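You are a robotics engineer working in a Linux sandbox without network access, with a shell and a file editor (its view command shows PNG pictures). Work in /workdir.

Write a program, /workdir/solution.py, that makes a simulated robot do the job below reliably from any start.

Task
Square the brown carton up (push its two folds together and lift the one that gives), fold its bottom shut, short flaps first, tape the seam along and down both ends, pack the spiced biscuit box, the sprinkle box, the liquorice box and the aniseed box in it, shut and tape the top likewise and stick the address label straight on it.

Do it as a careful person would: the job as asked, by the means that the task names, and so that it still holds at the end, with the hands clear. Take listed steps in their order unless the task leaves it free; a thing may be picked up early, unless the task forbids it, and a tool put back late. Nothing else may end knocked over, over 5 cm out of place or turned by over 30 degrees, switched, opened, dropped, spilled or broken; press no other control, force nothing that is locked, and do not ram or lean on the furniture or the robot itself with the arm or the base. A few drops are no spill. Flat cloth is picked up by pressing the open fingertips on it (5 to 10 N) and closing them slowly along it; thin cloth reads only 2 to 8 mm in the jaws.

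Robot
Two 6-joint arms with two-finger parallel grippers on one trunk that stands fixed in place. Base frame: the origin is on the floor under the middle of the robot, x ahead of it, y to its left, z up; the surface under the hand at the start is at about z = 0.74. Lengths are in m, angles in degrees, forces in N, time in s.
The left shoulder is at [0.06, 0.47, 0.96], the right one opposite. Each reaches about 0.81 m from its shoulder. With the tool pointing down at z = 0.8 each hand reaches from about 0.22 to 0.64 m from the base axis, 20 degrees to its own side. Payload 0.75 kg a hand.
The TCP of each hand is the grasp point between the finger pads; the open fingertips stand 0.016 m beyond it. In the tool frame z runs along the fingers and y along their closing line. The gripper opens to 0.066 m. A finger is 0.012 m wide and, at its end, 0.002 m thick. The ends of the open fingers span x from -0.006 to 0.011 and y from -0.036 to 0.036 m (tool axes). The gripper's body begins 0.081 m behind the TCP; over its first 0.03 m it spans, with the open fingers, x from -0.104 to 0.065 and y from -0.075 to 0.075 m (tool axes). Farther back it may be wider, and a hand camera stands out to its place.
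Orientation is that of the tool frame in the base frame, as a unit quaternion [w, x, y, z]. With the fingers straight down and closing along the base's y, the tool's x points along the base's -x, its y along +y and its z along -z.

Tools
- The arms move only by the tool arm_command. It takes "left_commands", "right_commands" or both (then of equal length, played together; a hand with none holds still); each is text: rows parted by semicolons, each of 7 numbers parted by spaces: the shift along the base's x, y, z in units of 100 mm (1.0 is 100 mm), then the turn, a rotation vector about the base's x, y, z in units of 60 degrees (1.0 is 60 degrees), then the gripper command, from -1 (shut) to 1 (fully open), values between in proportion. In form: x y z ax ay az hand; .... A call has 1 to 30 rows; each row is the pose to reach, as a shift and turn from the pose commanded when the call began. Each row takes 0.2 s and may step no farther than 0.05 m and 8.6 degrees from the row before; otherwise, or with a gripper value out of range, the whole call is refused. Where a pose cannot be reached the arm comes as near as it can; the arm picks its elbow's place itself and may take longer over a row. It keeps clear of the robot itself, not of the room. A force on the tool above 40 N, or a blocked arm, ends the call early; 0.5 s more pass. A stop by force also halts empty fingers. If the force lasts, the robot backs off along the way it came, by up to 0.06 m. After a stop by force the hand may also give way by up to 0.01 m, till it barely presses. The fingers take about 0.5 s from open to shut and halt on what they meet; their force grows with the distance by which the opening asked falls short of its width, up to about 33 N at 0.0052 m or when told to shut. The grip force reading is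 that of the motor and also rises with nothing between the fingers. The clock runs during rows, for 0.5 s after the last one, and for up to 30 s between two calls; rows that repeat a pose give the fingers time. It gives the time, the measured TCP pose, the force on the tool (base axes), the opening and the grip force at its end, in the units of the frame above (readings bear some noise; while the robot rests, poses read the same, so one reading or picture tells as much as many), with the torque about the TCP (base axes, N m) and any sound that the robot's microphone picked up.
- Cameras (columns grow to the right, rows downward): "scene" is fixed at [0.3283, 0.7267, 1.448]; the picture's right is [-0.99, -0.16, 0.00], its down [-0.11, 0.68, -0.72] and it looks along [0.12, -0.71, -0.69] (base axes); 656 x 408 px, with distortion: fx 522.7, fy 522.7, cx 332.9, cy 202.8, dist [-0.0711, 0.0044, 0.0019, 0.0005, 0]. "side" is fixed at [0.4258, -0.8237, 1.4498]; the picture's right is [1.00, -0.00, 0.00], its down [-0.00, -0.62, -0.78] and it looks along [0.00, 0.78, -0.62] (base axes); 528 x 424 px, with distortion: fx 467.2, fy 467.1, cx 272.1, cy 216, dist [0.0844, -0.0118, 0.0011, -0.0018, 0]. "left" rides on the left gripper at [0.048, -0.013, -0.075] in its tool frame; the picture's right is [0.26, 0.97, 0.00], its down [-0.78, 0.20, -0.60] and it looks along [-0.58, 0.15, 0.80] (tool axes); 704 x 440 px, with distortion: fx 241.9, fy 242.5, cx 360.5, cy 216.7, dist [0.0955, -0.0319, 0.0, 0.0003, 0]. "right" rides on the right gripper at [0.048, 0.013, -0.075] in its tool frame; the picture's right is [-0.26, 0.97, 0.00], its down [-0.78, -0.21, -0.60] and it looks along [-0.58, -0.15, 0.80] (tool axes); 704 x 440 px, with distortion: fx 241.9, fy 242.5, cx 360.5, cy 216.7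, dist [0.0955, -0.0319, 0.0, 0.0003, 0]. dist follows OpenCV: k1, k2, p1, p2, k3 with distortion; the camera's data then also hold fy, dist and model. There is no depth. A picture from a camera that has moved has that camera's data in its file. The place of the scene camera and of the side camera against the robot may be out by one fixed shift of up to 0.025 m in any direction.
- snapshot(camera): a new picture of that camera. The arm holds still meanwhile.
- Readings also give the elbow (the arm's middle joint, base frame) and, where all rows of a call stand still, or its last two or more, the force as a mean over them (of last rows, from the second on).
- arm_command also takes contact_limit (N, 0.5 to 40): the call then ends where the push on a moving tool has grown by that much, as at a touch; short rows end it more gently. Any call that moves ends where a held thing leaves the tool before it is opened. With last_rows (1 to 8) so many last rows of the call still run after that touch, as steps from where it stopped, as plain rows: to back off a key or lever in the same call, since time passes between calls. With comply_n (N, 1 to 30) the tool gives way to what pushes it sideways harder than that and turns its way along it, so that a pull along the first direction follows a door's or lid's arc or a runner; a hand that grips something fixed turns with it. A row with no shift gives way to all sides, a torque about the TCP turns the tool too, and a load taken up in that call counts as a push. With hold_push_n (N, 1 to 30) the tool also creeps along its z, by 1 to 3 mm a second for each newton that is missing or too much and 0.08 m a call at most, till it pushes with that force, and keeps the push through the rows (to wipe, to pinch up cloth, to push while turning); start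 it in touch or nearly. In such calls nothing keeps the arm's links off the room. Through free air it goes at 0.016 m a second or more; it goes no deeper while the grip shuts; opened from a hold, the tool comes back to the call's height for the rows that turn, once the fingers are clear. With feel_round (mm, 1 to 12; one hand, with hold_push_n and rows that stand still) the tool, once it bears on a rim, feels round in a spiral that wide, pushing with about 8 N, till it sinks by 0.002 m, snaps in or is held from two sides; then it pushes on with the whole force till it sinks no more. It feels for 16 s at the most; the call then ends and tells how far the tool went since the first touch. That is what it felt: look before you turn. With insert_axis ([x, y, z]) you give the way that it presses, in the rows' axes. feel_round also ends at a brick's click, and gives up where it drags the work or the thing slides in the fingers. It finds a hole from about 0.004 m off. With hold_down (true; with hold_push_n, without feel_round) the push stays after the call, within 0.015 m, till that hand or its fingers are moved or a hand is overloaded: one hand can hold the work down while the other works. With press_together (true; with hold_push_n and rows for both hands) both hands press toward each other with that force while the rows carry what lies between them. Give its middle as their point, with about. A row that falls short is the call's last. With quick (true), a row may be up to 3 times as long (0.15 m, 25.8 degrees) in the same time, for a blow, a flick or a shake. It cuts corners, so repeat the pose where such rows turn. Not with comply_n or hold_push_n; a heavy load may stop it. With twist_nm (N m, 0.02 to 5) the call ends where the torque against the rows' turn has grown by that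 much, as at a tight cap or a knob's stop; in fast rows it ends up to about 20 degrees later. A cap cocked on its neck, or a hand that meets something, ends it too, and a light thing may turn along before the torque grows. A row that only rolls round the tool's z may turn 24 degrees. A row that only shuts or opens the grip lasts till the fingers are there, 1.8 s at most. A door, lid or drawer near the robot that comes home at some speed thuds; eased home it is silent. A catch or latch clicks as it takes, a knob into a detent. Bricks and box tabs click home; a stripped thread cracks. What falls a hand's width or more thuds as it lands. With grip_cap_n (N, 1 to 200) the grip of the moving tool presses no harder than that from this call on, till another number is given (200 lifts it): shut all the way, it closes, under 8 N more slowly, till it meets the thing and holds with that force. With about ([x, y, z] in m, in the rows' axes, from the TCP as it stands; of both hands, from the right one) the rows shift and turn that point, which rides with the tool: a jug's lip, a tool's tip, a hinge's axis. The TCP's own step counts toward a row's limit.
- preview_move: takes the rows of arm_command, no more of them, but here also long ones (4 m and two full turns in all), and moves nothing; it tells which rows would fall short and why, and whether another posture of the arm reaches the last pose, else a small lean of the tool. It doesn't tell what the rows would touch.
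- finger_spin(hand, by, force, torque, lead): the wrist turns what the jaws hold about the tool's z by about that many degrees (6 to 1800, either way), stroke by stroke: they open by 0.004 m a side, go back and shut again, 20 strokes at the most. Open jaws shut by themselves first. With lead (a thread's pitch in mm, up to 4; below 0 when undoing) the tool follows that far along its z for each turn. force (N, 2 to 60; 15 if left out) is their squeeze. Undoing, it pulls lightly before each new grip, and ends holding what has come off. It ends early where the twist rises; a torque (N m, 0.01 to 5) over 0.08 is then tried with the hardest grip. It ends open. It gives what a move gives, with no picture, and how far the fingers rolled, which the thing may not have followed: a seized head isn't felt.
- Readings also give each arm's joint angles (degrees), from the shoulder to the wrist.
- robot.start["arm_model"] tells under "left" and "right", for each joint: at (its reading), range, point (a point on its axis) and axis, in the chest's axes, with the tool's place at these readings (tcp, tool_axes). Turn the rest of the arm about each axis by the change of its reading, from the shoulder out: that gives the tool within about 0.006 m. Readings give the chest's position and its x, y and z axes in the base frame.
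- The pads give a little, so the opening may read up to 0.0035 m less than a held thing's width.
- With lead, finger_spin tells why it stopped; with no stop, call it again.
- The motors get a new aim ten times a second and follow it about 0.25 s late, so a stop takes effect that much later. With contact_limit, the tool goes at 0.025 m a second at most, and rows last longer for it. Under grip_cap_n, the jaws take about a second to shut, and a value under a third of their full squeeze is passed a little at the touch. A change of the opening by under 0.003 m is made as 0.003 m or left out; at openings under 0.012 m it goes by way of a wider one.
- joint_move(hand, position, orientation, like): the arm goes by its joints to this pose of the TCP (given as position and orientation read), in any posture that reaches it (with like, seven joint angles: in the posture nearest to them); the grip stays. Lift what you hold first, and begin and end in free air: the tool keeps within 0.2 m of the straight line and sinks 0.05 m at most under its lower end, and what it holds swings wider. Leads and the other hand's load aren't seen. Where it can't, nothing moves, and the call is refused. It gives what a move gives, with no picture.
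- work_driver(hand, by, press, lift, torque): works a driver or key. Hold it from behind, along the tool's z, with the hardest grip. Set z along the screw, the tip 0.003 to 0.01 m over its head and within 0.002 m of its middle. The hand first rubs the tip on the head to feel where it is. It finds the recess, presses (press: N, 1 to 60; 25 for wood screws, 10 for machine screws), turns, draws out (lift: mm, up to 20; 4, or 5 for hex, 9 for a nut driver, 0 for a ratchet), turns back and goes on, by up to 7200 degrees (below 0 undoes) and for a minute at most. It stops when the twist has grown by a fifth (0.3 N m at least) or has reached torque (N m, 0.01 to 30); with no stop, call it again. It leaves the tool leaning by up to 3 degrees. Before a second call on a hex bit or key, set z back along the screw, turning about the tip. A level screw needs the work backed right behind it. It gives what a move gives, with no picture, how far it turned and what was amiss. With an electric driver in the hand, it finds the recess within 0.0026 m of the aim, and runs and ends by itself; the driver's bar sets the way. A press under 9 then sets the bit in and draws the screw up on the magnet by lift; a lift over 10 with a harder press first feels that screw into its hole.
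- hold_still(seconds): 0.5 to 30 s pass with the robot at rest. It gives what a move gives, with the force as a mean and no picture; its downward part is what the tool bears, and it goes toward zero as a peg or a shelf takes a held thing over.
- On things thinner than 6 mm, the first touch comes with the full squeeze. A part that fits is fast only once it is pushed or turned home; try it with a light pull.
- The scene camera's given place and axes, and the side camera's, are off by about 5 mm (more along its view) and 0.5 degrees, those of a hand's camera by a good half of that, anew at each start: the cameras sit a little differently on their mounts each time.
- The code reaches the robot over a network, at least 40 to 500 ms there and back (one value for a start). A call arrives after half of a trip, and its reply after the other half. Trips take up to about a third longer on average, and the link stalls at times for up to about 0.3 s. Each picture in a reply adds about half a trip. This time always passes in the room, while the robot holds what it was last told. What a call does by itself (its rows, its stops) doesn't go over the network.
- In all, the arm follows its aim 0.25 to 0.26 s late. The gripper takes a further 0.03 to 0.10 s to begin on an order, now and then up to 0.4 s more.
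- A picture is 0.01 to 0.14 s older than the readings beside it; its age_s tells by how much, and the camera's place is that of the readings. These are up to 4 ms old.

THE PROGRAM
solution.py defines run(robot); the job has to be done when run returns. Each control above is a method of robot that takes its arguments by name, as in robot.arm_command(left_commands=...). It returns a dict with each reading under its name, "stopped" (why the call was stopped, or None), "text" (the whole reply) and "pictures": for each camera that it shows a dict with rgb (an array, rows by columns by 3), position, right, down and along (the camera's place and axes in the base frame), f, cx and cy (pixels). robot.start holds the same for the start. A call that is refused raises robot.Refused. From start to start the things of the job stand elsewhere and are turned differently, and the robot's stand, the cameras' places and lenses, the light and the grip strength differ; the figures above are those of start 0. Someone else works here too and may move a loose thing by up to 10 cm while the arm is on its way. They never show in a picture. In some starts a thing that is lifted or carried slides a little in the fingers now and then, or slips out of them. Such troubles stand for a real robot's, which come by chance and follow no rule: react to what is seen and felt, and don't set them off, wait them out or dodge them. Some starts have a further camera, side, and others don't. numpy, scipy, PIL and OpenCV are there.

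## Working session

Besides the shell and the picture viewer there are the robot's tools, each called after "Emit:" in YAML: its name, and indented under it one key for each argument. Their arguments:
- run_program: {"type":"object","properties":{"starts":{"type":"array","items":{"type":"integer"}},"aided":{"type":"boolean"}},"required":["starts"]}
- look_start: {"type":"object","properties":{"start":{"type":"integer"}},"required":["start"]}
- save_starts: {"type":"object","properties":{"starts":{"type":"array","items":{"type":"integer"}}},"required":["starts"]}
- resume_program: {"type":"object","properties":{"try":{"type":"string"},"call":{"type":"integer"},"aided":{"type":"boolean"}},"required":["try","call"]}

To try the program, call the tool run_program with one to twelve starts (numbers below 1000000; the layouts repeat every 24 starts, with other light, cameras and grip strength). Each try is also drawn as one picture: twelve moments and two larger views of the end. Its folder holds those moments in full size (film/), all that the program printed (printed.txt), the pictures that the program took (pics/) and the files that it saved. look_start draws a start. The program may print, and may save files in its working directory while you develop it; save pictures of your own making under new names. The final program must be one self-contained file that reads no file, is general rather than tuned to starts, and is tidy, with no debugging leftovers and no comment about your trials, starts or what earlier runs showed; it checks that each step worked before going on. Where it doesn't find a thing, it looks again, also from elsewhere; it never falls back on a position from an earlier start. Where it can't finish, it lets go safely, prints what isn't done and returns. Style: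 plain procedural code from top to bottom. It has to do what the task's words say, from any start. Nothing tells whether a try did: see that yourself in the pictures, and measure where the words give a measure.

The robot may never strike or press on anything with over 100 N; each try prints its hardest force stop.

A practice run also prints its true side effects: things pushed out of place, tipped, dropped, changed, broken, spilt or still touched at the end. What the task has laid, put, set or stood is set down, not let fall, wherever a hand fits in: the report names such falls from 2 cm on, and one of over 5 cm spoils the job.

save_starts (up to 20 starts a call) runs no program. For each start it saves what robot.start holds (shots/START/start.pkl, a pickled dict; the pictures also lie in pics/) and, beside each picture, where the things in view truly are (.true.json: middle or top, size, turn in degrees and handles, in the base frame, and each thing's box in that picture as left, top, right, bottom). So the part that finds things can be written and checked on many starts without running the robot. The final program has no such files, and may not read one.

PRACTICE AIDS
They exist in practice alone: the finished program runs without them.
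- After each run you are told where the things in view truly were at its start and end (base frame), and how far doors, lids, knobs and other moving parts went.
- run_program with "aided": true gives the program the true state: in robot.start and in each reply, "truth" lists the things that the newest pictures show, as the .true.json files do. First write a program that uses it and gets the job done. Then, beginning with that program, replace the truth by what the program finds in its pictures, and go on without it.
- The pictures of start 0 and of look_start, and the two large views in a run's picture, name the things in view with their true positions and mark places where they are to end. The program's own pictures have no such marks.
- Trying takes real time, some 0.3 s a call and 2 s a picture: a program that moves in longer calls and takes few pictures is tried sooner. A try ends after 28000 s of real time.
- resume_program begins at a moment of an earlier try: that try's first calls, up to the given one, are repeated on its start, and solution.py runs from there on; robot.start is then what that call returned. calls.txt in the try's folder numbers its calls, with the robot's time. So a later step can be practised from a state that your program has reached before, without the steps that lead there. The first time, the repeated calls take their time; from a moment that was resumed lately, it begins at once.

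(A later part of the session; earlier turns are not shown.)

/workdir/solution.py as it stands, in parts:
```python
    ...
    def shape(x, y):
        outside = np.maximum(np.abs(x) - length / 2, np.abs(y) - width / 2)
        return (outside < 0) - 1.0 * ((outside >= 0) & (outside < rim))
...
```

Emit:
run_program:
  starts: [1073,1068]
  aided: true

```text
start 1073: the program ran to its end; ended at 1699 s after 727 calls; force stops 0; side effects: none; picture: runs/157_start1073/film.png
truly, at the start (base frame, m): brown carton middle [0.462, -0.077, 0.742], turned -89.0 degrees; spiced biscuit box middle [0.634, 0.261, 0.76], turned 125.0 degrees; brown carton inside top [0.418, -0.078, 0.828], turned -89.0 degrees; sprinkle box middle [0.31, 0.336, 0.76], turned -88.0 degrees; liquorice box middle [0.403, 0.325, 0.755], turned 63.0 degrees; aniseed box middle [0.653, 0.092, 0.756], turned -172.0 degrees; address label middle [0.665, -0.37, 0.815], turned -90.0 degrees; brown carton left bottom flap middle [0.372, -0.043, 0.749], turned to 0.0 degrees (shut 90.0, open 0.0); brown carton front bottom flap middle [0.369, -0.079, 0.742], turned to 0.0 degrees (shut 90.0, open 0.0); brown carton left wall middle [0.462, -0.042, 0.749], turned to 2.0 degrees (shut 90.0, open 0.0); brown carton back bottom flap middle [0.371, -0.248, 0.752], turned to 0.0 degrees (shut 90.0, open 0.0); brown carton left top flap middle [0.552, -0.041, 0.749], turned to 0.0 degrees (shut 90.0, open 0.0); brown carton back wall middle [0.465, -0.247, 0.752], turned to 178.0 degrees (shut 90.0, open 0.0); brown carton front top flap middle [0.556, -0.076, 0.742], turned to 0.0 degrees (shut 90.0, open 0.0); brown carton back top flap middle [0.558, -0.246, 0.752], turned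 to 0.0 degrees (shut 90.0, open 0.0)
truly, at the end (base frame, m): brown carton middle [0.27, -0.125, 0.876], turned -72.0 degrees; spiced biscuit box middle [0.511, 0.317, 0.76], turned -108.0 degrees; brown carton inside top [0.352, -0.098, 0.921], turned -72.0 degrees; sprinkle box middle [0.31, 0.336, 0.76], turned -88.0 degrees; liquorice box middle [0.403, 0.325, 0.755], turned 63.0 degrees; aniseed box middle [0.41, 0.44, 0.756], turned 145.0 degrees; address label middle [0.665, -0.37, 0.815], turned -90.0 degrees; brown carton right bottom flap middle [0.377, -0.174, 0.925], turned to 88.1 degrees (shut 90.0, open 0.0); brown carton right wall middle [0.39, -0.216, 0.876], turned to 88.9 degrees (shut 90.0, open 0.0); brown carton front bottom flap middle [0.288, -0.119, 0.966], turned to 26.9 degrees (shut 90.0, open 0.0); brown carton back bottom flap middle [0.404, -0.085, 0.955], turned to 50.0 degrees (shut 90.0, open 0.0); brown carton right top flap middle [0.39, -0.216, 0.787], turned to 0.0 degrees (shut 90.0, open 0.0); brown carton back wall middle [0.436, -0.075, 0.876], turned to 91.1 degrees (shut 90.0, open 0.0); brown carton left bottom flap middle [0.328, -0.025, 0.926], turned to 86.5 degrees (shut 90.0, open 0.0); brown carton front top flap middle [0.269, -0.125, 0.783], turned to -0.2 degrees (shut 90.0, open 0.0); brown carton left wall middle [0.316, 0.016, 0.876], turned to 88.9 degrees (shut 90.0, open 0.0)
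truly, parts that move: brown carton left bottom flap turns from 90 (shut) to 0 (open) degrees: 0 at the start, -0.1 to 97.8 on the way, 86.5 at the end; brown carton front bottom flap turns from 90 (shut) to 0 (open) degrees: 0 at the start, -3 to 52.6 on the way, 26.9 at the end; brown carton left wall turns from 90 (shut) to 0 (open) degrees: 2 at the start, 2 to 135 on the way, 88.9 at the end; brown carton back bottom flap turns from 90 (shut) to 0 (open) degrees: 0 at the start, -15.3 to 90.3 on the way, 50 at the end; brown carton left top flap turns from 90 (shut) to 0 (open) degrees: 0 at the start, 0 to 2.6 on the way, 0.9 at the end; brown carton back wall turns from 90 (shut) to 0 (open) degrees: 178 at the start, 45 to 178 on the way, 91.1 at the end; brown carton front top flap turns from 90 (shut) to 0 (open) degrees: 0 at the start, -2.2 to 1.2 on the way, -0.2 at the end; brown carton back top flap turns from 90 (shut) to 0 (open) degrees: 0 at the start, -3.8 to 2.2 on the way, 0.8 at the end
NOT DONE fold the bottom shut

start 1068: the program ran to its end; ended at 934 s after 728 calls; force stops 0; side effects: none; picture: runs/157_start1068/film.png
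truly, at the start (base frame, m): brown carton middle [0.286, -0.036, 0.742], turned -90.0 degrees; spiced biscuit box middle [0.284, 0.355, 0.76], turned -101.0 degrees; brown carton inside top [0.241, -0.036, 0.828], turned -90.0 degrees; sprinkle box middle [0.309, 0.18, 0.76], turned 111.0 degrees; liquorice box middle [0.524, 0.142, 0.755], turned -66.0 degrees; aniseed box middle [0.502, 0.004, 0.756], turned -58.0 degrees; address label middle [0.641, -0.363, 0.815], turned -111.0 degrees; brown carton back top flap middle [0.379, -0.206, 0.752], turned to 0.0 degrees (shut 90.0, open 0.0); brown carton back wall middle [0.285, -0.206, 0.752], turned to 178.0 degrees (shut 90.0, open 0.0); brown carton front top flap middle [0.38, -0.037, 0.742], turned to 0.0 degrees (shut 90.0, open 0.0); brown carton back bottom flap middle [0.192, -0.206, 0.752], turned to 0.0 degrees (shut 90.0, open 0.0); brown carton left top flap middle [0.376, -0.001, 0.749], turned to 0.0 degrees (shut 90.0, open 0.0); blue tape gun middle [0.35, -0.4, 0.769], turned -14.0 degrees; brown carton left wall middle [0.286, -0.001, 0.749], turned to 2.0 degrees (shut 90.0, open 0.0); brown carton front bottom flap middle [0.192, -0.036, 0.742], turned to 0.0 degrees (shut 90.0, open 0.0); brown carton left bottom flap middle [0.196, -0.001, 0.749], turned to 0.0 degrees (shut 90.0, open 0.0)
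truly, at the end (base frame, m): brown carton middle [0.395, 0.059, 0.742], turned -93.0 degrees; spiced biscuit box middle [0.284, 0.355, 0.76], turned -101.0 degrees; brown carton inside top [0.351, 0.061, 0.828], turned -93.0 degrees; sprinkle box middle [0.432, 0.327, 0.76], turned 158.0 degrees; liquorice box middle [0.468, 0.428, 0.755], turned -6.0 degrees; aniseed box middle [0.545, 0.292, 0.756], turned 70.0 degrees; address label middle [0.641, -0.363, 0.815], turned -111.0 degrees; blue tape gun middle [0.35, -0.4, 0.769], turned -14.0 degrees; brown carton right wall middle [0.386, -0.146, 0.745], turned to 2.0 degrees (shut 90.0, open 0.0); brown carton right bottom flap middle [0.296, -0.142, 0.745], turned to -0.0 degrees (shut 90.0, open 0.0); brown carton back wall middle [0.387, -0.111, 0.752], turned to 178.0 degrees (shut 90.0, open 0.0); brown carton back bottom flap middle [0.294, -0.107, 0.752], turned to 0.0 degrees (shut 90.0, open 0.0); brown carton left bottom flap middle [0.307, 0.098, 0.749], turned to 0.0 degrees (shut 90.0, open 0.0); brown carton right top flap middle [0.476, -0.15, 0.745], turned to -0.0 degrees (shut 90.0, open 0.0); brown carton left wall middle [0.397, 0.094, 0.749], turned to 2.0 degrees (shut 90.0, open 0.0); brown carton back top flap middle [0.481, -0.115, 0.752], turned to 0.0 degrees (shut 90.0, open 0.0)
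truly, parts that move: brown carton back top flap turns from 90 (shut) to 0 (open) degrees: 0 at the start, 0 to 0 on the way, 0 at the end; brown carton back wall turns from 90 (shut) to 0 (open) degrees: 178 at the start, 178 to 178 on the way, 178 at the end; brown carton front top flap turns from 90 (shut) to 0 (open) degrees: 0 at the start, 0 to 0 on the way, 0 at the end; brown carton back bottom flap turns from 90 (shut) to 0 (open) degrees: 0 at the start, 0 to 0 on the way, 0 at the end; brown carton left top flap turns from 90 (shut) to 0 (open) degrees: 0 at the start, 0 to 0 on the way, 0 at the end; brown carton left wall turns from 90 (shut) to 0 (open) degrees: 2 at the start, 2 to 2 on the way, 2 at the end; brown carton front bottom flap turns from 90 (shut) to 0 (open) degrees: 0 at the start, 0 to 0.2 on the way, 0.1 at the end; brown carton left bottom flap turns from 90 (shut) to 0 (open) degrees: 0 at the start, 0 to 0 on the way, 0 at the end
NOT DONE square the carton up
```

```bash
cd /workdir; cp /tmp/final_156.py solution.py; grep -v "^ *[0-9]* *\(bare\|  st\)" runs/157_start1073/log.txt | cut -c1-170 | head -90; echo; grep "search\|Trouble\|==\|gauge\|DONE" runs/157_start1068/log.txt | cut -c1-150 | head -40
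```

```text
0 == 0 find the things t=0
27   agree [198, 162, 134, 202, 125, 145, 176, 158, 0, 161, 121, 121, 138, 187, 144, 103, 182, 167] | C[462 -77 742] y-89 t0 w2~ L0 R-0 F0 B0 F[ 3 -4  0][-4  0 -1]
27   gauge 6 -1 -0.4
36 == 1 make room round the spiced biscuit box t=50
41   box spiced biscuit box left 0.96 4 | C[462 -77 742] y-89 t0 w2~ L0~ R-0 F0 B0 F[1 0 1][-1 -1  0]
45   gripped 53.5 8.5 | C[462 -77 742] y-89 t0 w2~ L0~ R-0 F0~ B0 F[-4  1  2][-1 -1  0]
50 == 2 make room round the sprinkle box t=99
50 == 3 make room round the liquorice box t=99
50 == 4 make room round the aniseed box t=99
53   hook 45 1 -2 7 | C[462 -77 742] y-89 t0 w2 L0~ R-0 F0~ B0 F[-6  6  3][0 0 0]
54   hooked 0 -5 4 | C[462 -77 742] y-89 t0 w2 L0~ R-0 F0~ B0 F[ 8 -4 -1][-1  0  0]
60   search aniseed box 0.79 | C[462 -77 742] y-89 t0 w2 L0 R-0 F0~ B0 F[ 6 -3  0][ 0 -1  0]
60   now 651 122 164 | C[462 -77 742] y-89 t0 w2 L0 R-0 F0~ B0 F[ 6 -3  0][ 0 -1  0]
65   box aniseed box left 0.82 1 | C[462 -77 742] y-89 t0 w2 L0 R-0 F0~ B0 F[ 2 -1  1][-1 -1  0]
69   gripped 44.2 8.4 | C[462 -77 742] y-89 t0 w2 L0~ R-0 F0~ B0 F[-3  1  4][0 0 0]
74 == 5 square the carton up t=141
79   watch q0.96 lying [469 -79] y0 a4 [ 0  1  2 -1] ERR 0 -1 y-0.2 | C[462 -77 742] y-89 t0 w2 L0~ R-0~ F0~ B0~ F[-8  5 -2][-7  2 -2]
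94   dragged -10 2 | C[388 35 742] y-87 t0 w2 L0 R-0~ F0 B0 F[ 6 -4 11][ 3 -6 10]
100   watch q0.82 lying [394 35] y3 a4 [ 0 -1  0  1] ERR -1 1 y0.1 | C[388 35 742] y-87 t0 w2 L0~ R-0 F0~ B0 F[ 0  0 -2][ 2  1 -2]
113    . 0 429.4 0 z7.2 w 2 F[-4  3  2][-2 -1 -1]
114    . 0 425.4 1 z5.0 w 2 F[-4  5  3][-1  0  0]
115    . 0 418.8 -0 z3.9 w 2 F[-5  6  5][-3 -1  0]
116    . 0 415.9 0 z3.9 w 2 F[-4  5  6][-4 -2  2]
117    . 0 413.0 1 z3.7 w 2 F[ 0  4 10][-3 -2  2]
118    . 0 412.3 1 z3.8 w 2 F[2 0 3][ 0 -2  1]
119    . 0 412.1 1 z3.7 w 2 F[3 2 9][-3 -5  2]
120    . 0 412.1 4 z3.8 w 2 F[-1  5  7][ 0 -6  2]
121    . 5 411.5 6 z3.7 w 2 F[-2  5  6][ 2 -4 -4]
122    . 10 411.5 3 z3.7 w 2 F[-4  7  7][ 1 -5 -4]
123    . 15 411.4 4 z3.8 w 2 F[-3  7  7][ 0 -6 -4]
124    . 20 411.5 5 z3.8 w 3 F[-4  9  8][ 1 -8 -4]
125    . 20 411.6 7 z3.6 w 4 F[-2  8  8][ 2 -8 -4]
126    . 20 411.3 7 z3.6 w 8 F[-1 10  8][  0 -10  -2]
127    . 28 410.5 9 z3.7 w 10 F[-4 12  7][ 4 -9 -2]
128    . 36 409.6 8 z3.8 w 13 F[-4 12  7][ 5 -9 -3]
129    . 44 408.8 8 z3.7 w 15 F[-4 12 11][  3 -10  -3]
130    . 52 407.8 9 z3.7 w 17 F[ 0 10  7][  0 -10  -2]
131    . 60 407.1 9 z3.6 w 21 F[-3 14  6][  0 -10  -2]
132   half | C[389 38 743] y-87 t1 w51 L0 R-0 F0~ B0~ F[ 2  4 -3][-4 -8  3]
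135   103 | C[357 -89 747] y-89 t3 w102 L0 R-0 F0~ B0 F[2 2 1][-2 -3 19]
137   142 | C[362 -99 742] y-90 t0 w135 L0~ R-0 F0 B0 F[ 0 -1 -2][ 0 -5 30]
145   watch q0.73 lying [359 -152] y-0 a83 [-3  0 -2  3] ERR -3 -4 y0.2 | C[356 -147 742] y-90 t0 w82 L0 R-0 F0~ B0 F[-6  3 -2][-4  1 -2]
150   watch q0.75 lying [359 -152] y-0 a83 [-5 -1 -2  3] ERR -3 -4 y0.3 | C[356 -147 742] y-90 t0 w82 L0 R-0 F0~ B0 F[ 2 -2  0][3 0 1]
150 == 6 stand the carton on end t=258
156   flap 3.1 | C[344 -137 748] y-92 t5 w77 L0 R-0 F0 B-15 F[ 2 -1  0][ 2  1 -3]
163   watch q0.66 tall [359 -100] y18 a-9 [ 4 -1  5  0] ERR -5 4 y0.3 | C[270 -118 876] y-72 t90 w81 L0 R-0 F-1 B-1 F[-7  3 -3][6 1 2]
168   watch q0.70 tall [359 -100] y18 a-9 [ 4 -1  5  0] ERR -4 5 y0.0 | C[270 -118 876] y-72 t90 w81 L0 R-0 F-1 B-1 F[ 5 -3  3][ 1  0 -4]
168 == 7 fold the bottom shut t=314
177   grasp 2.5 | C[269 -116 876] y-72 t90 w81 L-0 R-0 F3 B-1 F[-1  1  3][0 0 1]
178   first | C[270 -117 877] y-71 t90 w86 L-0 R65 F0 B-4 F[ 3 -3  0][-1 -6  2]
179   R90 | C[272 -116 877] y-70 t90 w91 L-0 R80 F-0 B-4 F[ 2 -2 -2][-3 -6  2]
180   Rmax | C[259 -121 878] y-77 t90 w86 L-0 R144 F-0 B-4 F[ 3 -8 -4][ 0 12  5]
182   Rrest | C[264 -120 876] y-72 t90 w88 L-0 R83 F1 B-4 F[ 2 -4  0][4 3 0]
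187   watch q0.64 tall [351 -94] y18 a-3 [ 6 -3  6 80] ERR -5 3 y0.6 | C[264 -120 876] y-72 t90 w88 L-0 R83 F1 B-4 F[-5  1 -3][2 0 0]
192   watch q0.67 tall [351 -93] y18 a-3 [ 6 -3  6 78] ERR -5 4 y0.3 | C[264 -120 876] y-72 t90 w88 L-0 R83 F1 B-4 F[ 0  1 -3][ 0  1 -2]
199   grasp 2.5 | C[267 -120 877] y-72 t90 w88 L-0 R83 F4 B-4 F[0 0 1][1 0 0]
200   L | C[271 -122 877] y-74 t90 w88 L84 R83 F-3 B-4 F[ 0 -3  8][4 1 0]
201   L | C[269 -122 877] y-73 t90 w88 L97 R83 F-3 B-4 F[ 0 -1  6][4 2 0]
202   near | C[269 -121 877] y-72 t90 w88 L98 R85 F47 B-4 F[ 0 -2  8][-5 -4  2]
206   far 31 -3 35 | C[257 -134 876] y-63 t90 w88 L88 R88 F50 B38 F[ 8  3 16][-6 -5  1]
209   far 14 -3 37 | C[254 -139 876] y-59 t89 w89 L88 R88 F52 B44 F[ 6  3 17][-3 -5  2]
212   far 8 -4 40 | C[253 -142 876] y-58 t89 w90 L88 R87 F53 B44 F[ 6  5 19][-4 -4  1]
217   both | C[242 -140 876] y-56 t90 w89 L89 R90 F29 B83 F[3 0 9][ 0 -1  3]
219   rest | C[241 -143 876] y-58 t90 w90 L87 R87 F28 B49 F[ 0  0 -3][5 2 1]
224   watch q0.78 tall [320 -97] y31 a0 [30 50 82 82] ERR -2 -1 y0.6 | C[241 -143 876] y-59 t90 w90 L87 R87 F28 B49 F[ 0 -2 -2][-3 -1 -1]
231   caged left 1.0 | C[242 -142 876] y-58 t90 w89 L87 R88 F28 B48 F[-4  6  1][-4 -4  0]
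232   shoved | C[270 -124 876] y-73 t90 w89 L86 R88 F28 B48 F[-7  8  1][4 0 0]
238   watch q0.72 tall [358 -98] y18 a0 [30 49 82 78] ERR -3 -1 y1.0 | C[270 -124 876] y-73 t90 w89 L86 R88 F28 B48 F[ 4 -3  1][-4  0 -3]
243   watch q0.72 tall [358 -98] y17 a-0 [30 48 82 80] ERR -2 -1 y0.8 | C[270 -124 876] y-73 t90 w89 L86 R88 F28 B48 F[ 0  0 -3][ 2 -1  0]
250   grasp 2.5 | C[271 -123 877] y-73 t90 w89 L86 R88 F30 B48 F[0 0 2][5 2 0]
251   L | C[269 -124 876] y-72 t90 w89 L90 R90 F30 B90 F[ 0 -2  7][5 2 0]
252   L | C[269 -124 876] y-72 t90 w89 L90 R90 F30 B90 F[ 0  0 11][5 2 0]
253   L | C[269 -124 876] y-72 t90 w89 L90 R90 F30 B90 F[-1  1 13][6 3 0]
254   L | C[269 -124 876] y-72 t90 w89 L90 R90 F30 B90 F[-2  1 17][4 2 0]
255   L | C[269 -124 876] y-72 t90 w89 L90 R90 F30 B90 F[ 1  0 20][ 4  2 -1]
256   near | C[270 -123 876] y-72 t90 w89 L90 R90 F49 B90 F[ 0  0 19][-6 -3 -1]
260   far -12 -6 30 | C[274 -126 876] y-72 t90 w92 L89 R89 F49 B54 F[-4  6 19][-2 -3  1]
263   far -15 -5 30 | C[272 -127 876] y-71 t90 w91 L88 R88 F49 B50 F[-2  6 19][-2 -2  0]
266   far -17 -4 30 | C[270 -126 876] y-70 t90 w90 L87 R87 F49 B50 F[-2  6 18][-2 -2  0]
271   both | C[317 -126 876] y-51 t90 w89 L91 R88 F30 B50 F[-1  0  4][-1  0  3]
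273   rest | C[314 -127 876] y-50 t90 w89 L86 R88 F27 B50 F[ 0 -1 -3][4 2 0]
278   watch q0.77 tall [388 -74] y39 a1 [27 51 84 80] ERR -0 -4 y-0.1 | C[314 -127 876] y-50 t90 w89 L86 R88 F27 B50 F[ 3 -2  0][-3  1 -3]
285   caged left 1.0 | C[317 -128 876] y-49 t90 w89 L86 R88 F27 B50 F[-5  6  0][-3 -5  0]
286   shoved | C[271 -123 877] y-72 t90 w89 L86 R88 F27 B50 F[-6  7  0][ 4  2 -1]
292   watch q0.72 tall [359 -98] y18 a0 [29 48 83 79] ERR -3 -2 y1.2 | C[271 -123 876] y-73 t90 w89 L86 R88 F27 B50 F[ 7 -4  2][-5  0 -3]
297   watch q0.72 tall [359 -97] y18 a-0 [29 48 82 82] ERR -3 -1 y1.0 | C[271 -123 876] y-73 t90 w89 L86 R88 F27 B50 F[ 3 -2  2][ 0 -1 -4]
305   grasp 2.5 | C[272 -123 876] y-72 t90 w89 L86 R88 F28 B50 F[0 0 1][ 3  1 -1]
306   L | C[268 -124 876] y-72 t90 w89 L90 R90 F29 B90 F[ 2 -2  9][ 1 -1  3]
307   L | C[268 -124 876] y-72 t90 w89 L90 R90 F29 B90 F[ 0  0 12][1 0 2]
308   L | C[268 -124 876] y-72 t90 w88 L90 R90 F29 B90 F[ 1 -2 13][1 0 3]

0 == 0 find the things t=0
26   gauge -4 0 -0.5
40   search aniseed box 0.74 | C[286 -36 742] y-90 t0 w2 L0~ R-0 F0~ B0~ F[ 6 -3  0][ 2  2 -1]
45   search label 0.65 | C[286 -36 742] y-90 t0 w2 L0 R-0~ F0~ B0~ F[ 4 -3  0][-8 -2 -2]
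50   search label 0.42 | C[286 -36 742] y-90 t0 w2 L0~ R-0~ F0~ B0 F[ 4 -2  0][-5 -4 -1]
55   search label 0.36 | C[286 -36 742] y-90 t0 w2~ L0~ R-0 F0~ B0 F[ 3 -1  0][ 5  2 -1]
60   search label 0.43 | C[286 -36 742] y-90 t0 w2~ L0~ R-0 F0~ B0 F[-5  4 -2][4 2 0]
60 == 1 make room round the spiced biscuit box t=83
60 == 2 make room round the sprinkle box t=83
68 Trouble: the left hand does not hold what it should
84   search sprinkle box 0.87 | C[286 -36 742] y-90 t0 w2 L0 R-0~ F0~ B0 F[ 0 -1 -2][3 1 0]
84 Trouble: the sprinkle box is not where it was
105 == 3 make room round the liquorice box t=143
119 == 4 make room round the aniseed box t=165
133 == 5 square the carton up t=190
181 Trouble: the carton did not open
212 Trouble: the carton did not open
246 Trouble: the carton did not open
279 Trouble: the carton did not open
309 Trouble: the carton did not open
346 Trouble: the carton did not open
401 Trouble: the carton did not open
435 Trouble: the carton did not open
489 Trouble: the carton did not open
522 Trouble: the carton did not open
574 Trouble: the carton did not open
606 Trouble: the carton did not open
641 Trouble: the carton did not open
691 Trouble: the carton did not open
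722 Trouble: the carton did not open
722 NOT DONE square the carton up
```

```bash
cd /workdir; cmp solution.py /tmp/final_156.py && echo same; sed -n '/== 5/,$p' runs/157_start1068/log.txt | cut -c1-150 | head -34; grep agree runs/157_start1068/log.txt | cut -c1-150
```

```text
same
133 == 5 square the carton up t=190
138   watch q0.93 lying [277 -33] y-0 a4 [-3  9  4 -2] ERR -5 3 y0.3 | C[286 -36 742] y-90 t0 w2 L0 R-0~ F0~ B0~ F[ 5 -4  0][-3  1  0]
143   bare [0. 0. 0. 0.] | C[286 -36 742] y-90 t0 w2 L0 R-0~ F0 B0 F[1 0 2][1 0 2]
152   dragged 3 12 | C[375 36 742] y-90 t0 w2 L0 R-0~ F0 B0 F[-6  1 14][-7 -8  9]
158   watch q0.90 lying [365 41] y-1 a4 [ 2  0 -2  3] ERR -8 6 y-0.5 | C[376 36 742] y-90 t0 w2 L0~ R-0~ F0~ B0~ F[ 0  1 -3][-1 -1 -3]
165   bare [0.031 0.    0.    0.   ] | C[376 36 742] y-90 t0 w2 L0 R-0 F0~ B0 F[ 1 -1  2][0 1 2]
171    . 0 428.2 -0 z11.6 w 2 F[-7  4 10][-2 -2 -1]
172    . 0 428.2 1 z11.7 w 2 F[-9  9 12][-3 -2  2]
173    . 0 424.7 0 z11.8 w 2 F[-5  5  5][-3 -2  1]
174    . 0 422.9 0 z11.8 w 2 F[-6  8  9][-2 -2  1]
175    . 0 417.6 -0 z12.0 w 2 F[-5  7  6][-4 -2  1]
176    . 0 415.9 0 z11.7 w 2 F[-4  8  9][-1 -1  2]
177    . 0 410.3 -1 z11.9 w 2 F[-2  2  2][-4 -2  2]
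178    . 0 402.1 -0 z11.9 w 2 F[-6  6  9][-3 -2  2]
179    . 0 400.3 -0 z11.8 w 2 F[-8  6 10][-3 -3  3]
180    . 0 398.6 1 z12.0 w 2 F[-2  1  2][-4 -2  1]
181    . 0 397.3 0 z12.6 w 2 F[2 0 5][-2 -2  2]
181 Trouble: the carton did not open
192   watch q0.90 lying [365 49] y-1 a4 [ 4  0 -3  3] ERR -8 4 y-0.5 | C[376 45 742] y-90 t0 w2 L0 R-0~ F0~ B0~ F[-2  0  0][-5  0 -1]
199   bare [0.031 0.    0.    0.   ] | C[376 45 742] y-90 t0 w2 L0 R-0 F0~ B0 F[ 0 -1  2][2 1 2]
205    . 0 429.3 -1 z11.6 w 2 F[0 3 5][ 1  1 -4]
206    . 0 428.8 -1 z11.8 w 2 F[-1  8 10][ 0 -1 -2]
207    . 0 426.5 0 z11.7 w 2 F[-1  7 11][-2  0  0]
208    . 0 422.0 -0 z11.6 w 2 F[0 8 6][-4 -3  2]
209    . 0 420.2 1 z11.5 w 2 F[1 5 3][-5 -3  1]
210    . 0 415.5 -0 z11.6 w 2 F[-2 11 14][-3 -2  1]
211    . 0 411.4 -1 z11.7 w 2 F[0 9 8][-4 -2  2]
212    . 0 409.7 -0 z11.6 w 2 F[-1  2  2][-2 -2  1]
212 Trouble: the carton did not open
223   watch q0.90 lying [366 50] y-1 a4 [ 4  0 -3  3] ERR -7 6 y0.4 | C[376 45 742] y-91 t0 w2 L0 R-0~ F0~ B0~ F[-7  1 -2][-4 -1 -2]
230   bare [0.031 0.    0.    0.   ] | C[376 45 742] y-91 t0 w2 L0 R-0 F0~ B0 F[1 0 2][ 1 -1  2]
236    . 0 429.9 -1 z11.4 w 2 F[-3  3  3][-2 -1  0]
237    . 0 424.8 1 z11.7 w 2 F[-7 10 11][-2 -2  1]
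238    . 0 422.4 0 z11.7 w 2 F[-3  5  3][-3 -3  2]
26   agree [101, 22, 108, 155, 39, 110, 95, 16, 42, 20, 40, 75, 106, 76, 26, 99, 105, 59] | C[286 -36 742] y-90 t0 w2 L0~ R? F0~ B0 F[-10   5  -4][-6 
```

Emit:
run_program:
  starts: [1080,1081,1082,1083]

```text
start 1080: the program ran to its end; ended at 1463 s after 764 calls; force stops 0; side effects: none; picture: runs/158_start1080/film.png
truly, at the start (base frame, m): brown carton middle [0.339, -0.108, 0.742], turned -88.0 degrees; spiced biscuit box middle [0.395, 0.128, 0.76], turned 179.0 degrees; brown carton inside top [0.294, -0.109, 0.828], turned -88.0 degrees; sprinkle box middle [0.26, 0.277, 0.76], turned -170.0 degrees; liquorice box middle [0.46, 0.296, 0.755], turned -80.0 degrees; aniseed box middle [0.536, 0.037, 0.756], turned 128.0 degrees; address label middle [0.635, -0.373, 0.815], turned -123.0 degrees; brown carton left wall middle [0.338, -0.073, 0.749], turned to 2.0 degrees (shut 90.0, open 0.0); brown carton left bottom flap middle [0.248, -0.075, 0.749], turned to 0.0 degrees (shut 90.0, open 0.0); brown carton front bottom flap middle [0.245, -0.111, 0.742], turned to 0.0 degrees (shut 90.0, open 0.0); brown carton left top flap middle [0.428, -0.071, 0.749], turned to 0.0 degrees (shut 90.0, open 0.0); brown carton front top flap middle [0.432, -0.106, 0.742], turned to 0.0 degrees (shut 90.0, open 0.0); brown carton back wall middle [0.343, -0.278, 0.752], turned to 178.0 degrees (shut 90.0, open 0.0); brown carton back bottom flap middle [0.249, -0.28, 0.752], turned to 0.0 degrees (shut 90.0, open 0.0); brown carton back top flap middle [0.437, -0.275, 0.752], turned to 0.0 degrees (shut 90.0, open 0.0); leaflet middle [0.734, 0.018, 0.873], turned -99.0 degrees
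truly, at the end (base frame, m): brown carton middle [0.461, -0.023, 0.792], turned -66.0 degrees; address label middle [0.341, -0.082, 0.845], turned 25.0 degrees; brown carton right top flap middle [0.414, -0.133, 0.834], turned to 96.8 degrees (shut 90.0, open 0.0); brown carton right wall middle [0.432, -0.172, 0.792], turned to 88.8 degrees (shut 90.0, open 0.0); brown carton back top flap middle [0.343, -0.08, 0.843], turned to 90.2 degrees (shut 90.0, open 0.0); brown carton back wall middle [0.303, -0.097, 0.792], turned to 91.2 degrees (shut 90.0, open 0.0); brown carton front top flap middle [0.421, -0.041, 0.843], turned to 90.2 degrees (shut 90.0, open 0.0); brown carton left wall middle [0.332, 0.051, 0.792], turned to 88.8 degrees (shut 90.0, open 0.0); brown carton left top flap middle [0.351, 0.012, 0.839], turned to 89.9 degrees (shut 90.0, open 0.0); blue tape gun middle [0.358, -0.54, 0.769], turned -21.0 degrees; label feeder middle [0.657, -0.387, 0.777], turned -123.0 degrees
truly, parts that move: brown carton left wall turns from 90 (shut) to 0 (open) degrees: 2 at the start, 2 to 135 on the way, 88.8 at the end; brown carton left bottom flap turns from 90 (shut) to 0 (open) degrees: 0 at the start, 0 to 104.9 on the way, 89.7 at the end; brown carton front bottom flap turns from 90 (shut) to 0 (open) degrees: 0 at the start, -2.8 to 90.3 on the way, 90 at the end; brown carton left top flap turns from 90 (shut) to 0 (open) degrees: 0 at the start, 0 to 98.9 on the way, 89.9 at the end; brown carton front top flap turns from 90 (shut) to 0 (open) degrees: 0 at the start, -4.2 to 90.3 on the way, 90.2 at the end; brown carton back wall turns from 90 (shut) to 0 (open) degrees: 178 at the start, 45 to 178 on the way, 91.2 at the end; brown carton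 back bottom flap turns from 90 (shut) to 0 (open) degrees: 0 at the start, -15.4 to 90.3 on the way, 90 at the end; brown carton back top flap turns from 90 (shut) to 0 (open) degrees: 0 at the start, -9.7 to 90.3 on the way, 90.2 at the end

start 1081: the program ran to its end; ended at 1261 s after 783 calls; force stops 0; side effects: none; picture: runs/158_start1081/film.png
truly, at the start (base frame, m): brown carton middle [0.443, -0.025, 0.742], turned -90.0 degrees; spiced biscuit box middle [0.308, 0.314, 0.76], turned -50.0 degrees; brown carton inside top [0.398, -0.026, 0.828], turned -90.0 degrees; sprinkle box middle [0.504, 0.273, 0.76], turned -170.0 degrees; liquorice box middle [0.554, 0.166, 0.755], turned -30.0 degrees; aniseed box middle [0.28, 0.123, 0.756], turned 32.0 degrees; address label middle [0.705, -0.366, 0.815], turned -78.0 degrees; brown carton front bottom flap middle [0.349, -0.026, 0.742], turned to 0.0 degrees (shut 90.0, open 0.0); brown carton back bottom flap middle [0.35, -0.196, 0.752], turned to 0.0 degrees (shut 90.0, open 0.0); brown carton left bottom flap middle [0.353, 0.009, 0.749], turned to 0.0 degrees (shut 90.0, open 0.0); brown carton back wall middle [0.444, -0.195, 0.752], turned to 178.0 degrees (shut 90.0, open 0.0); brown carton left wall middle [0.442, 0.01, 0.749], turned to 2.0 degrees (shut 90.0, open 0.0); brown carton front top flap middle [0.537, -0.025, 0.742], turned to 0.0 degrees (shut 90.0, open 0.0); brown carton back top flap middle [0.538, -0.194, 0.752], turned to 0.0 degrees (shut 90.0, open 0.0); brown carton left top flap middle [0.532, 0.011, 0.749], turned to 0.0 degrees (shut 90.0, open 0.0); blue tape gun middle [0.412, -0.384, 0.769], turned 1.0 degrees
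truly, at the end (base frame, m): brown carton middle [0.462, -0.023, 0.792], turned -66.0 degrees; address label middle [0.339, -0.081, 0.845], turned 26.0 degrees; brown carton right top flap middle [0.415, -0.133, 0.834], turned to 96.5 degrees (shut 90.0, open 0.0); brown carton right wall middle [0.433, -0.172, 0.792], turned to 88.8 degrees (shut 90.0, open 0.0); blue tape gun middle [0.408, -0.385, 0.769], turned 0.0 degrees; brown carton back top flap middle [0.344, -0.08, 0.843], turned to 90.2 degrees (shut 90.0, open 0.0); brown carton back wall middle [0.305, -0.098, 0.792], turned to 91.2 degrees (shut 90.0, open 0.0); brown carton front top flap middle [0.422, -0.041, 0.843], turned to 90.2 degrees (shut 90.0, open 0.0); brown carton left wall middle [0.333, 0.05, 0.792], turned to 88.8 degrees (shut 90.0, open 0.0); brown carton left top flap middle [0.351, 0.011, 0.839], turned to 89.9 degrees (shut 90.0, open 0.0)
truly, parts that move: brown carton front bottom flap turns from 90 (shut) to 0 (open) degrees: 0 at the start, -3.1 to 90.3 on the way, 90 at the end; brown carton back bottom flap turns from 90 (shut) to 0 (open) degrees: 0 at the start, -13.1 to 90.3 on the way, 90 at the end; brown carton left bottom flap turns from 90 (shut) to 0 (open) degrees: 0 at the start, 0 to 102.6 on the way, 89.7 at the end; brown carton back wall turns from 90 (shut) to 0 (open) degrees: 178 at the start, 45 to 178 on the way, 91.2 at the end; brown carton left wall turns from 90 (shut) to 0 (open) degrees: 2 at the start, 2 to 135 on the way, 88.8 at the end; brown carton front top flap turns from 90 (shut) to 0 (open) degrees: 0 at the start, -3.2 to 90.3 on the way, 90.2 at the end; brown carton back top flap turns from 90 (shut) to 0 (open) degrees: 0 at the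 start, -9 to 90.3 on the way, 90.2 at the end; brown carton left top flap turns from 90 (shut) to 0 (open) degrees: 0 at the start, -0.1 to 102.7 on the way, 89.9 at the end
Trouble: a move was cut short: stopped in row 5 (left hand): the held thing left the tool; the commanded pose is now the measured one
Trouble: a move was cut short: out of reach

start 1082: the program ran to its end; ended at 1591 s after 751 calls; force stops 0; side effects: none; picture: runs/158_start1082/film.png
truly, at the start (base frame, m): brown carton middle [0.4, -0.065, 0.742], turned -90.0 degrees; spiced biscuit box middle [0.401, 0.118, 0.76], turned 16.0 degrees; brown carton inside top [0.355, -0.065, 0.828], turned -90.0 degrees; sprinkle box middle [0.431, 0.268, 0.76], turned 179.0 degrees; liquorice box middle [0.598, -0.08, 0.755], turned -176.0 degrees; aniseed box middle [0.613, 0.228, 0.756], turned -121.0 degrees; address label middle [0.615, -0.42, 0.815], turned -90.0 degrees; brown carton back bottom flap middle [0.306, -0.235, 0.752], turned to 0.0 degrees (shut 90.0, open 0.0); brown carton back wall middle [0.4, -0.235, 0.752], turned to 178.0 degrees (shut 90.0, open 0.0); brown carton front bottom flap middle [0.306, -0.065, 0.742], turned to 0.0 degrees (shut 90.0, open 0.0); brown carton left bottom flap middle [0.31, -0.03, 0.749], turned to 0.0 degrees (shut 90.0, open 0.0); brown carton right bottom flap middle [0.31, -0.27, 0.745], turned to -0.0 degrees (shut 90.0, open 0.0); brown carton left wall middle [0.4, -0.03, 0.749], turned to 2.0 degrees (shut 90.0, open 0.0); brown carton right wall middle [0.4, -0.27, 0.745], turned to 2.0 degrees (shut 90.0, open 0.0); brown carton back top flap middle [0.494, -0.235, 0.752], turned to 0.0 degrees (shut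 90.0, open 0.0); brown carton front top flap middle [0.494, -0.065, 0.742], turned to 0.0 degrees (shut 90.0, open 0.0)
truly, at the end (base frame, m): brown carton middle [0.461, -0.016, 0.792], turned -68.0 degrees; address label middle [0.337, -0.069, 0.845], turned 23.0 degrees; brown carton right top flap middle [0.41, -0.124, 0.833], turned to 97.8 degrees (shut 90.0, open 0.0); brown carton right wall middle [0.427, -0.163, 0.792], turned to 88.9 degrees (shut 90.0, open 0.0); brown carton back top flap middle [0.341, -0.068, 0.843], turned to 90.2 degrees (shut 90.0, open 0.0); brown carton back wall middle [0.301, -0.085, 0.792], turned to 91.1 degrees (shut 90.0, open 0.0); brown carton front top flap middle [0.421, -0.033, 0.843], turned to 90.2 degrees (shut 90.0, open 0.0); brown carton left wall middle [0.335, 0.062, 0.792], turned to 88.9 degrees (shut 90.0, open 0.0); brown carton left top flap middle [0.352, 0.023, 0.839], turned to 89.9 degrees (shut 90.0, open 0.0); blue tape gun middle [0.406, -0.495, 0.769], turned -9.0 degrees; label feeder middle [0.641, -0.42, 0.777], turned -90.0 degrees
truly, parts that move: brown carton back bottom flap turns from 90 (shut) to 0 (open) degrees: 0 at the start, -15.2 to 90.3 on the way, 90 at the end; brown carton back wall turns from 90 (shut) to 0 (open) degrees: 178 at the start, 45 to 178 on the way, 91.1 at the end; brown carton front bottom flap turns from 90 (shut) to 0 (open) degrees: 0 at the start, -3.2 to 90.3 on the way, 90 at the end; brown carton left bottom flap turns from 90 (shut) to 0 (open) degrees: 0 at the start, 0 to 106.9 on the way, 89.7 at the end; brown carton right bottom flap turns from 90 (shut) to 0 (open) degrees: -0 at the start, -0.1 to 146.3 on the way, 89.7 at the end; brown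 carton left wall turns from 90 (shut) to 0 (open) degrees: 2 at the start, 2 to 135 on the way, 88.9 at the end; brown carton right wall turns from 90 (shut) to 0 (open) degrees: 2 at the start, 2 to 135 on the way, 88.9 at the end; brown carton back top flap turns from 90 (shut) to 0 (open) degrees: 0 at the start, -9 to 90.3 on the way, 90.2 at the end

start 1083: the program ran to its end; ended at 879 s after 571 calls; force stops 11, the hardest at 46 N; side effects: none; picture: runs/158_start1083/film.png
truly, at the start (base frame, m): brown carton middle [0.4, -0.06, 0.742], turned -88.0 degrees; spiced biscuit box middle [0.321, 0.332, 0.76], turned 136.0 degrees; brown carton inside top [0.355, -0.062, 0.828], turned -88.0 degrees; sprinkle box middle [0.588, 0.235, 0.76], turned -176.0 degrees; liquorice box middle [0.504, 0.333, 0.755], turned 80.0 degrees; aniseed box middle [0.418, 0.187, 0.756], turned 37.0 degrees; address label middle [0.663, -0.327, 0.815], turned -79.0 degrees; brown carton left bottom flap middle [0.308, -0.029, 0.749], turned to 0.0 degrees (shut 90.0, open 0.0); brown carton front bottom flap middle [0.306, -0.064, 0.742], turned to 0.0 degrees (shut 90.0, open 0.0); brown carton left wall middle [0.398, -0.025, 0.749], turned to 2.0 degrees (shut 90.0, open 0.0); brown carton back bottom flap middle [0.312, -0.234, 0.752], turned to 0.0 degrees (shut 90.0, open 0.0); brown carton left top flap middle [0.488, -0.022, 0.749], turned to 0.0 degrees (shut 90.0, open 0.0); brown carton back wall middle [0.406, -0.23, 0.752], turned to 178.0 degrees (shut 90.0, open 0.0); brown carton front top flap middle [0.493, -0.057, 0.742], turned to 0.0 degrees (shut 90.0, open 0.0); brown carton right bottom flap middle [0.318, -0.269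, 0.745], turned to -0.0 degrees (shut 90.0, open 0.0); brown carton right wall middle [0.408, -0.265, 0.745], turned to 2.0 degrees (shut 90.0, open 0.0)
truly, at the end (base frame, m): brown carton middle [0.332, -0.163, 0.876], turned -39.0 degrees; spiced biscuit box middle [0.321, 0.332, 0.76], turned 136.0 degrees; sprinkle box middle [0.414, 0.424, 0.76], turned 53.0 degrees; liquorice box middle [0.504, 0.333, 0.755], turned 80.0 degrees; aniseed box middle [0.331, 0.482, 0.756], turned -117.0 degrees; address label middle [0.667, -0.322, 0.815], turned -82.0 degrees; brown carton front bottom flap middle [0.354, -0.137, 0.954], turned to 52.1 degrees (shut 90.0, open 0.0); brown carton right bottom flap middle [0.451, -0.146, 0.924], turned to 88.7 degrees (shut 90.0, open 0.0); brown carton right wall middle [0.484, -0.173, 0.876], turned to 88.4 degrees (shut 90.0, open 0.0); brown carton back bottom flap middle [0.423, -0.058, 0.953], turned to 52.8 degrees (shut 90.0, open 0.0); brown carton left bottom flap middle [0.327, -0.049, 0.924], turned to 88.6 degrees (shut 90.0, open 0.0); brown carton front top flap middle [0.333, -0.163, 0.783], turned to 1.3 degrees (shut 90.0, open 0.0); blue tape gun middle [0.47, -0.312, 0.769], turned 154.0 degrees; brown carton right top flap middle [0.484, -0.174, 0.787], turned to 0.0 degrees (shut 90.0, open 0.0); brown carton left wall middle [0.294, -0.021, 0.876], turned to 88.4 degrees (shut 90.0, open 0.0); brown carton back wall middle [0.445, -0.031, 0.876], turned to 91.6 degrees (shut 90.0, open 0.0)
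truly, parts that move: brown carton left bottom flap turns from 90 (shut) to 0 (open) degrees: 0 at the start, 0 to 106 on the way, 88.6 at the end; brown carton front bottom flap turns from 90 (shut) to 0 (open) degrees: 0 at the start, -3 to 90.3 on the way, 52.1 at the end; brown carton left wall turns from 90 (shut) to 0 (open) degrees: 2 at the start, 2 to 135 on the way, 88.4 at the end; brown carton back bottom flap turns from 90 (shut) to 0 (open) degrees: 0 at the start, -14.7 to 90.3 on the way, 52.8 at the end; brown carton left top flap turns from 90 (shut) to 0 (open) degrees: 0 at the start, 0 to 0 on the way, -0 at the end; brown carton back wall turns from 90 (shut) to 0 (open) degrees: 178 at the start, 45 to 178 on the way, 91.6 at the end; brown carton front top flap turns from 90 (shut) to 0 (open) degrees: 0 at the start, 0 to 2.3 on the way, 1.3 at the end; brown carton right bottom flap turns from 90 (shut) to 0 (open) degrees: -0 at the start, -0 to 144 on the way, 88.7 at the end
; the commanded pose is now the measured one
Trouble: a move was cut short: stopped in row 1 (right hand): the force on the tool passed its limit at 40 N (the readings are from after the stop); the commanded pose is now the measured one
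Trouble: a move was cut short: stopped in row 2 (right hand): the force on the tool passed its limit at 40 N (the readings are from after the stop); the commanded pose is now the measured one
Trouble: the carton is not where it was
Trouble: a move was cut short: stopped in row 5 (right hand): the force on the tool passed its limit at 42 N (the readings are from after the stop); the commanded pose is now the measured one
Trouble: a move was cut short: stopped in row 2 (right hand): the force on the tool passed its limit at 40 N (the readings are from after the stop); the commanded pose is now the measured one
Trouble: a move was cut short: stopped in row 5 (right hand): the force on the tool passed its limit at 40 N (the readings are from after the stop); the commanded pose is now the measured one
Trouble: a move was cut short: stopped in row 2 (right hand): the force on the tool passed its limit at 41 N (the readings are from after the stop); the commanded pose is now the measured one
Trouble: a move was cut short: stopped in row 2 (right hand): the force on the tool passed its limit at 44 N (the readings are from after the stop); the commanded pose is now the measured one
Trouble: a move was cut short: stopped in row 2 (right hand): the force on the tool passed its limit at 43 N (the readings are from after the stop); the commanded pose is now the measured one
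Trouble: a move was cut short: stopped in row 2 (right hand): the force on the tool passed its limit at 46 N (the readings are from after the stop); the commanded pose is now the measured one
Trouble: a move was cut short: stopped in row 2 (right hand): the force on the tool passed its limit at 40 N (the readings are from after the stop); the commanded pose is now the measured one
Trouble: a move was cut short: stopped in row 2 (right hand): the force on the tool passed its limit at 43 N (the readings are from after the stop); the commanded pose is now the measured one
Not done: tape the bottom
Not done: turn the carton over
Not done: pack the spiced biscuit box
Not done: pack the sprinkle box
Not done: pack the liquorice box
Not done: pack the aniseed box
Not done: fold the top shut
Not done: tape the top
Not done: put the tape gun back
Not done: stick the label on
```

```bash
cd /workdir; cmp solution.py /tmp/final_156.py && echo same; head -3 runs/158_start1083/printed.txt | cut -c1-200; python3 - <<'E'
import cv2,glob,numpy as np
ims=[]
for s in (1080,1081,1082,1083):
    i=cv2.imread('runs/158_start%d/film.png'%s);h=i.shape[0]
    i=i[int(h*0.58):];i=cv2.resize(i,(900,int(i.shape[0]*900/i.shape[1])));ims.append(i)
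H=max(i.shape[0] for i in ims);ims=[np.pad(i,((0,H-i.shape[0]),(0,0),(0,0))) for i in ims]
cv2.imwrite('v/a.png',np.vstack([np.hstack(ims[:2]),np.hstack(ims[2:])]))
E
```

```text
same
Trouble: a move was cut short: stopped in row 26 (right hand): the held thing left the tool; the commanded pose is now the measured one
Trouble: a move was cut short: stopped in row 1 (right hand): the force on the tool passed its limit at 40 N (the readings are from after the stop); the commanded pose is now the measured one
Trouble: a move was cut short: stopped in row 2 (right hand): the force on the tool passed its limit at 40 N (the readings are from after the stop); the commanded pose is now the measured one
```

View /workdir/v/a.png

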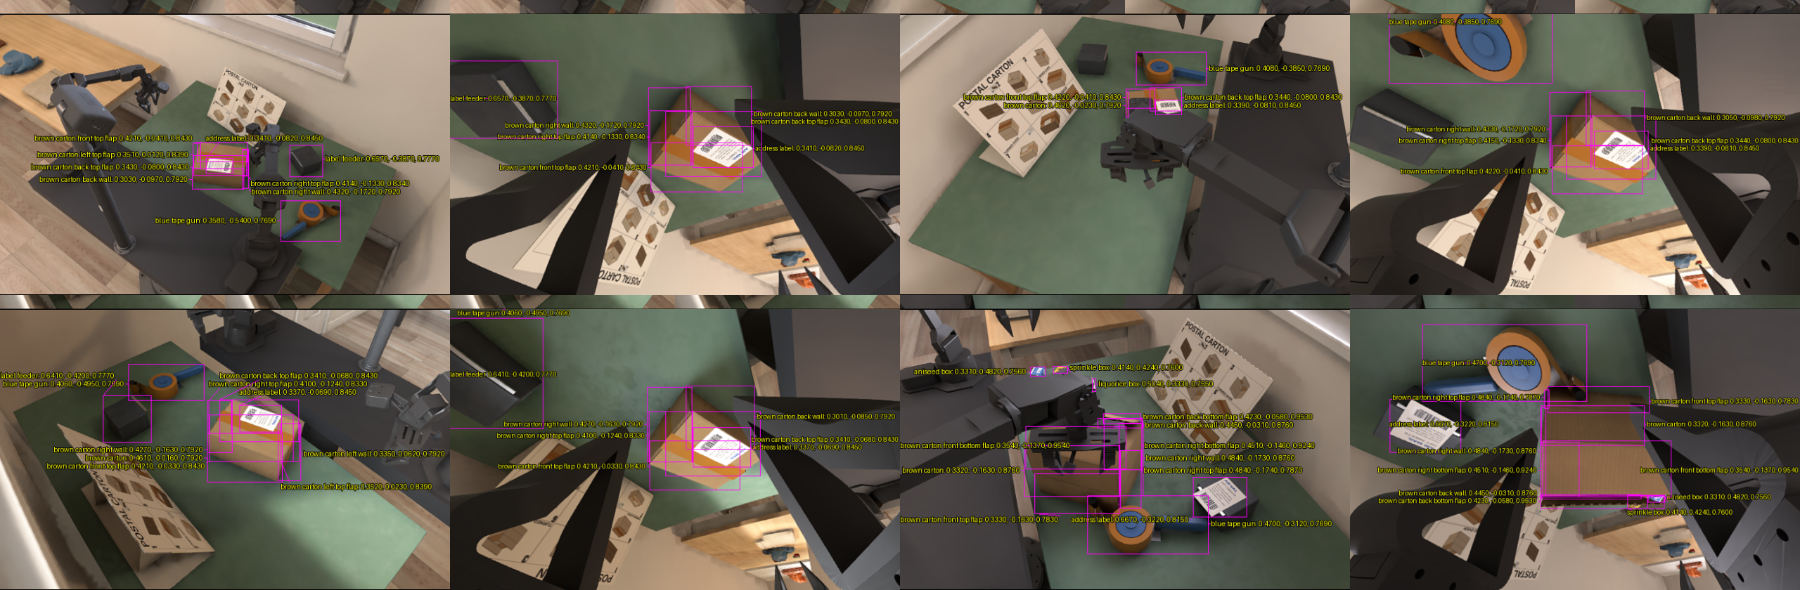

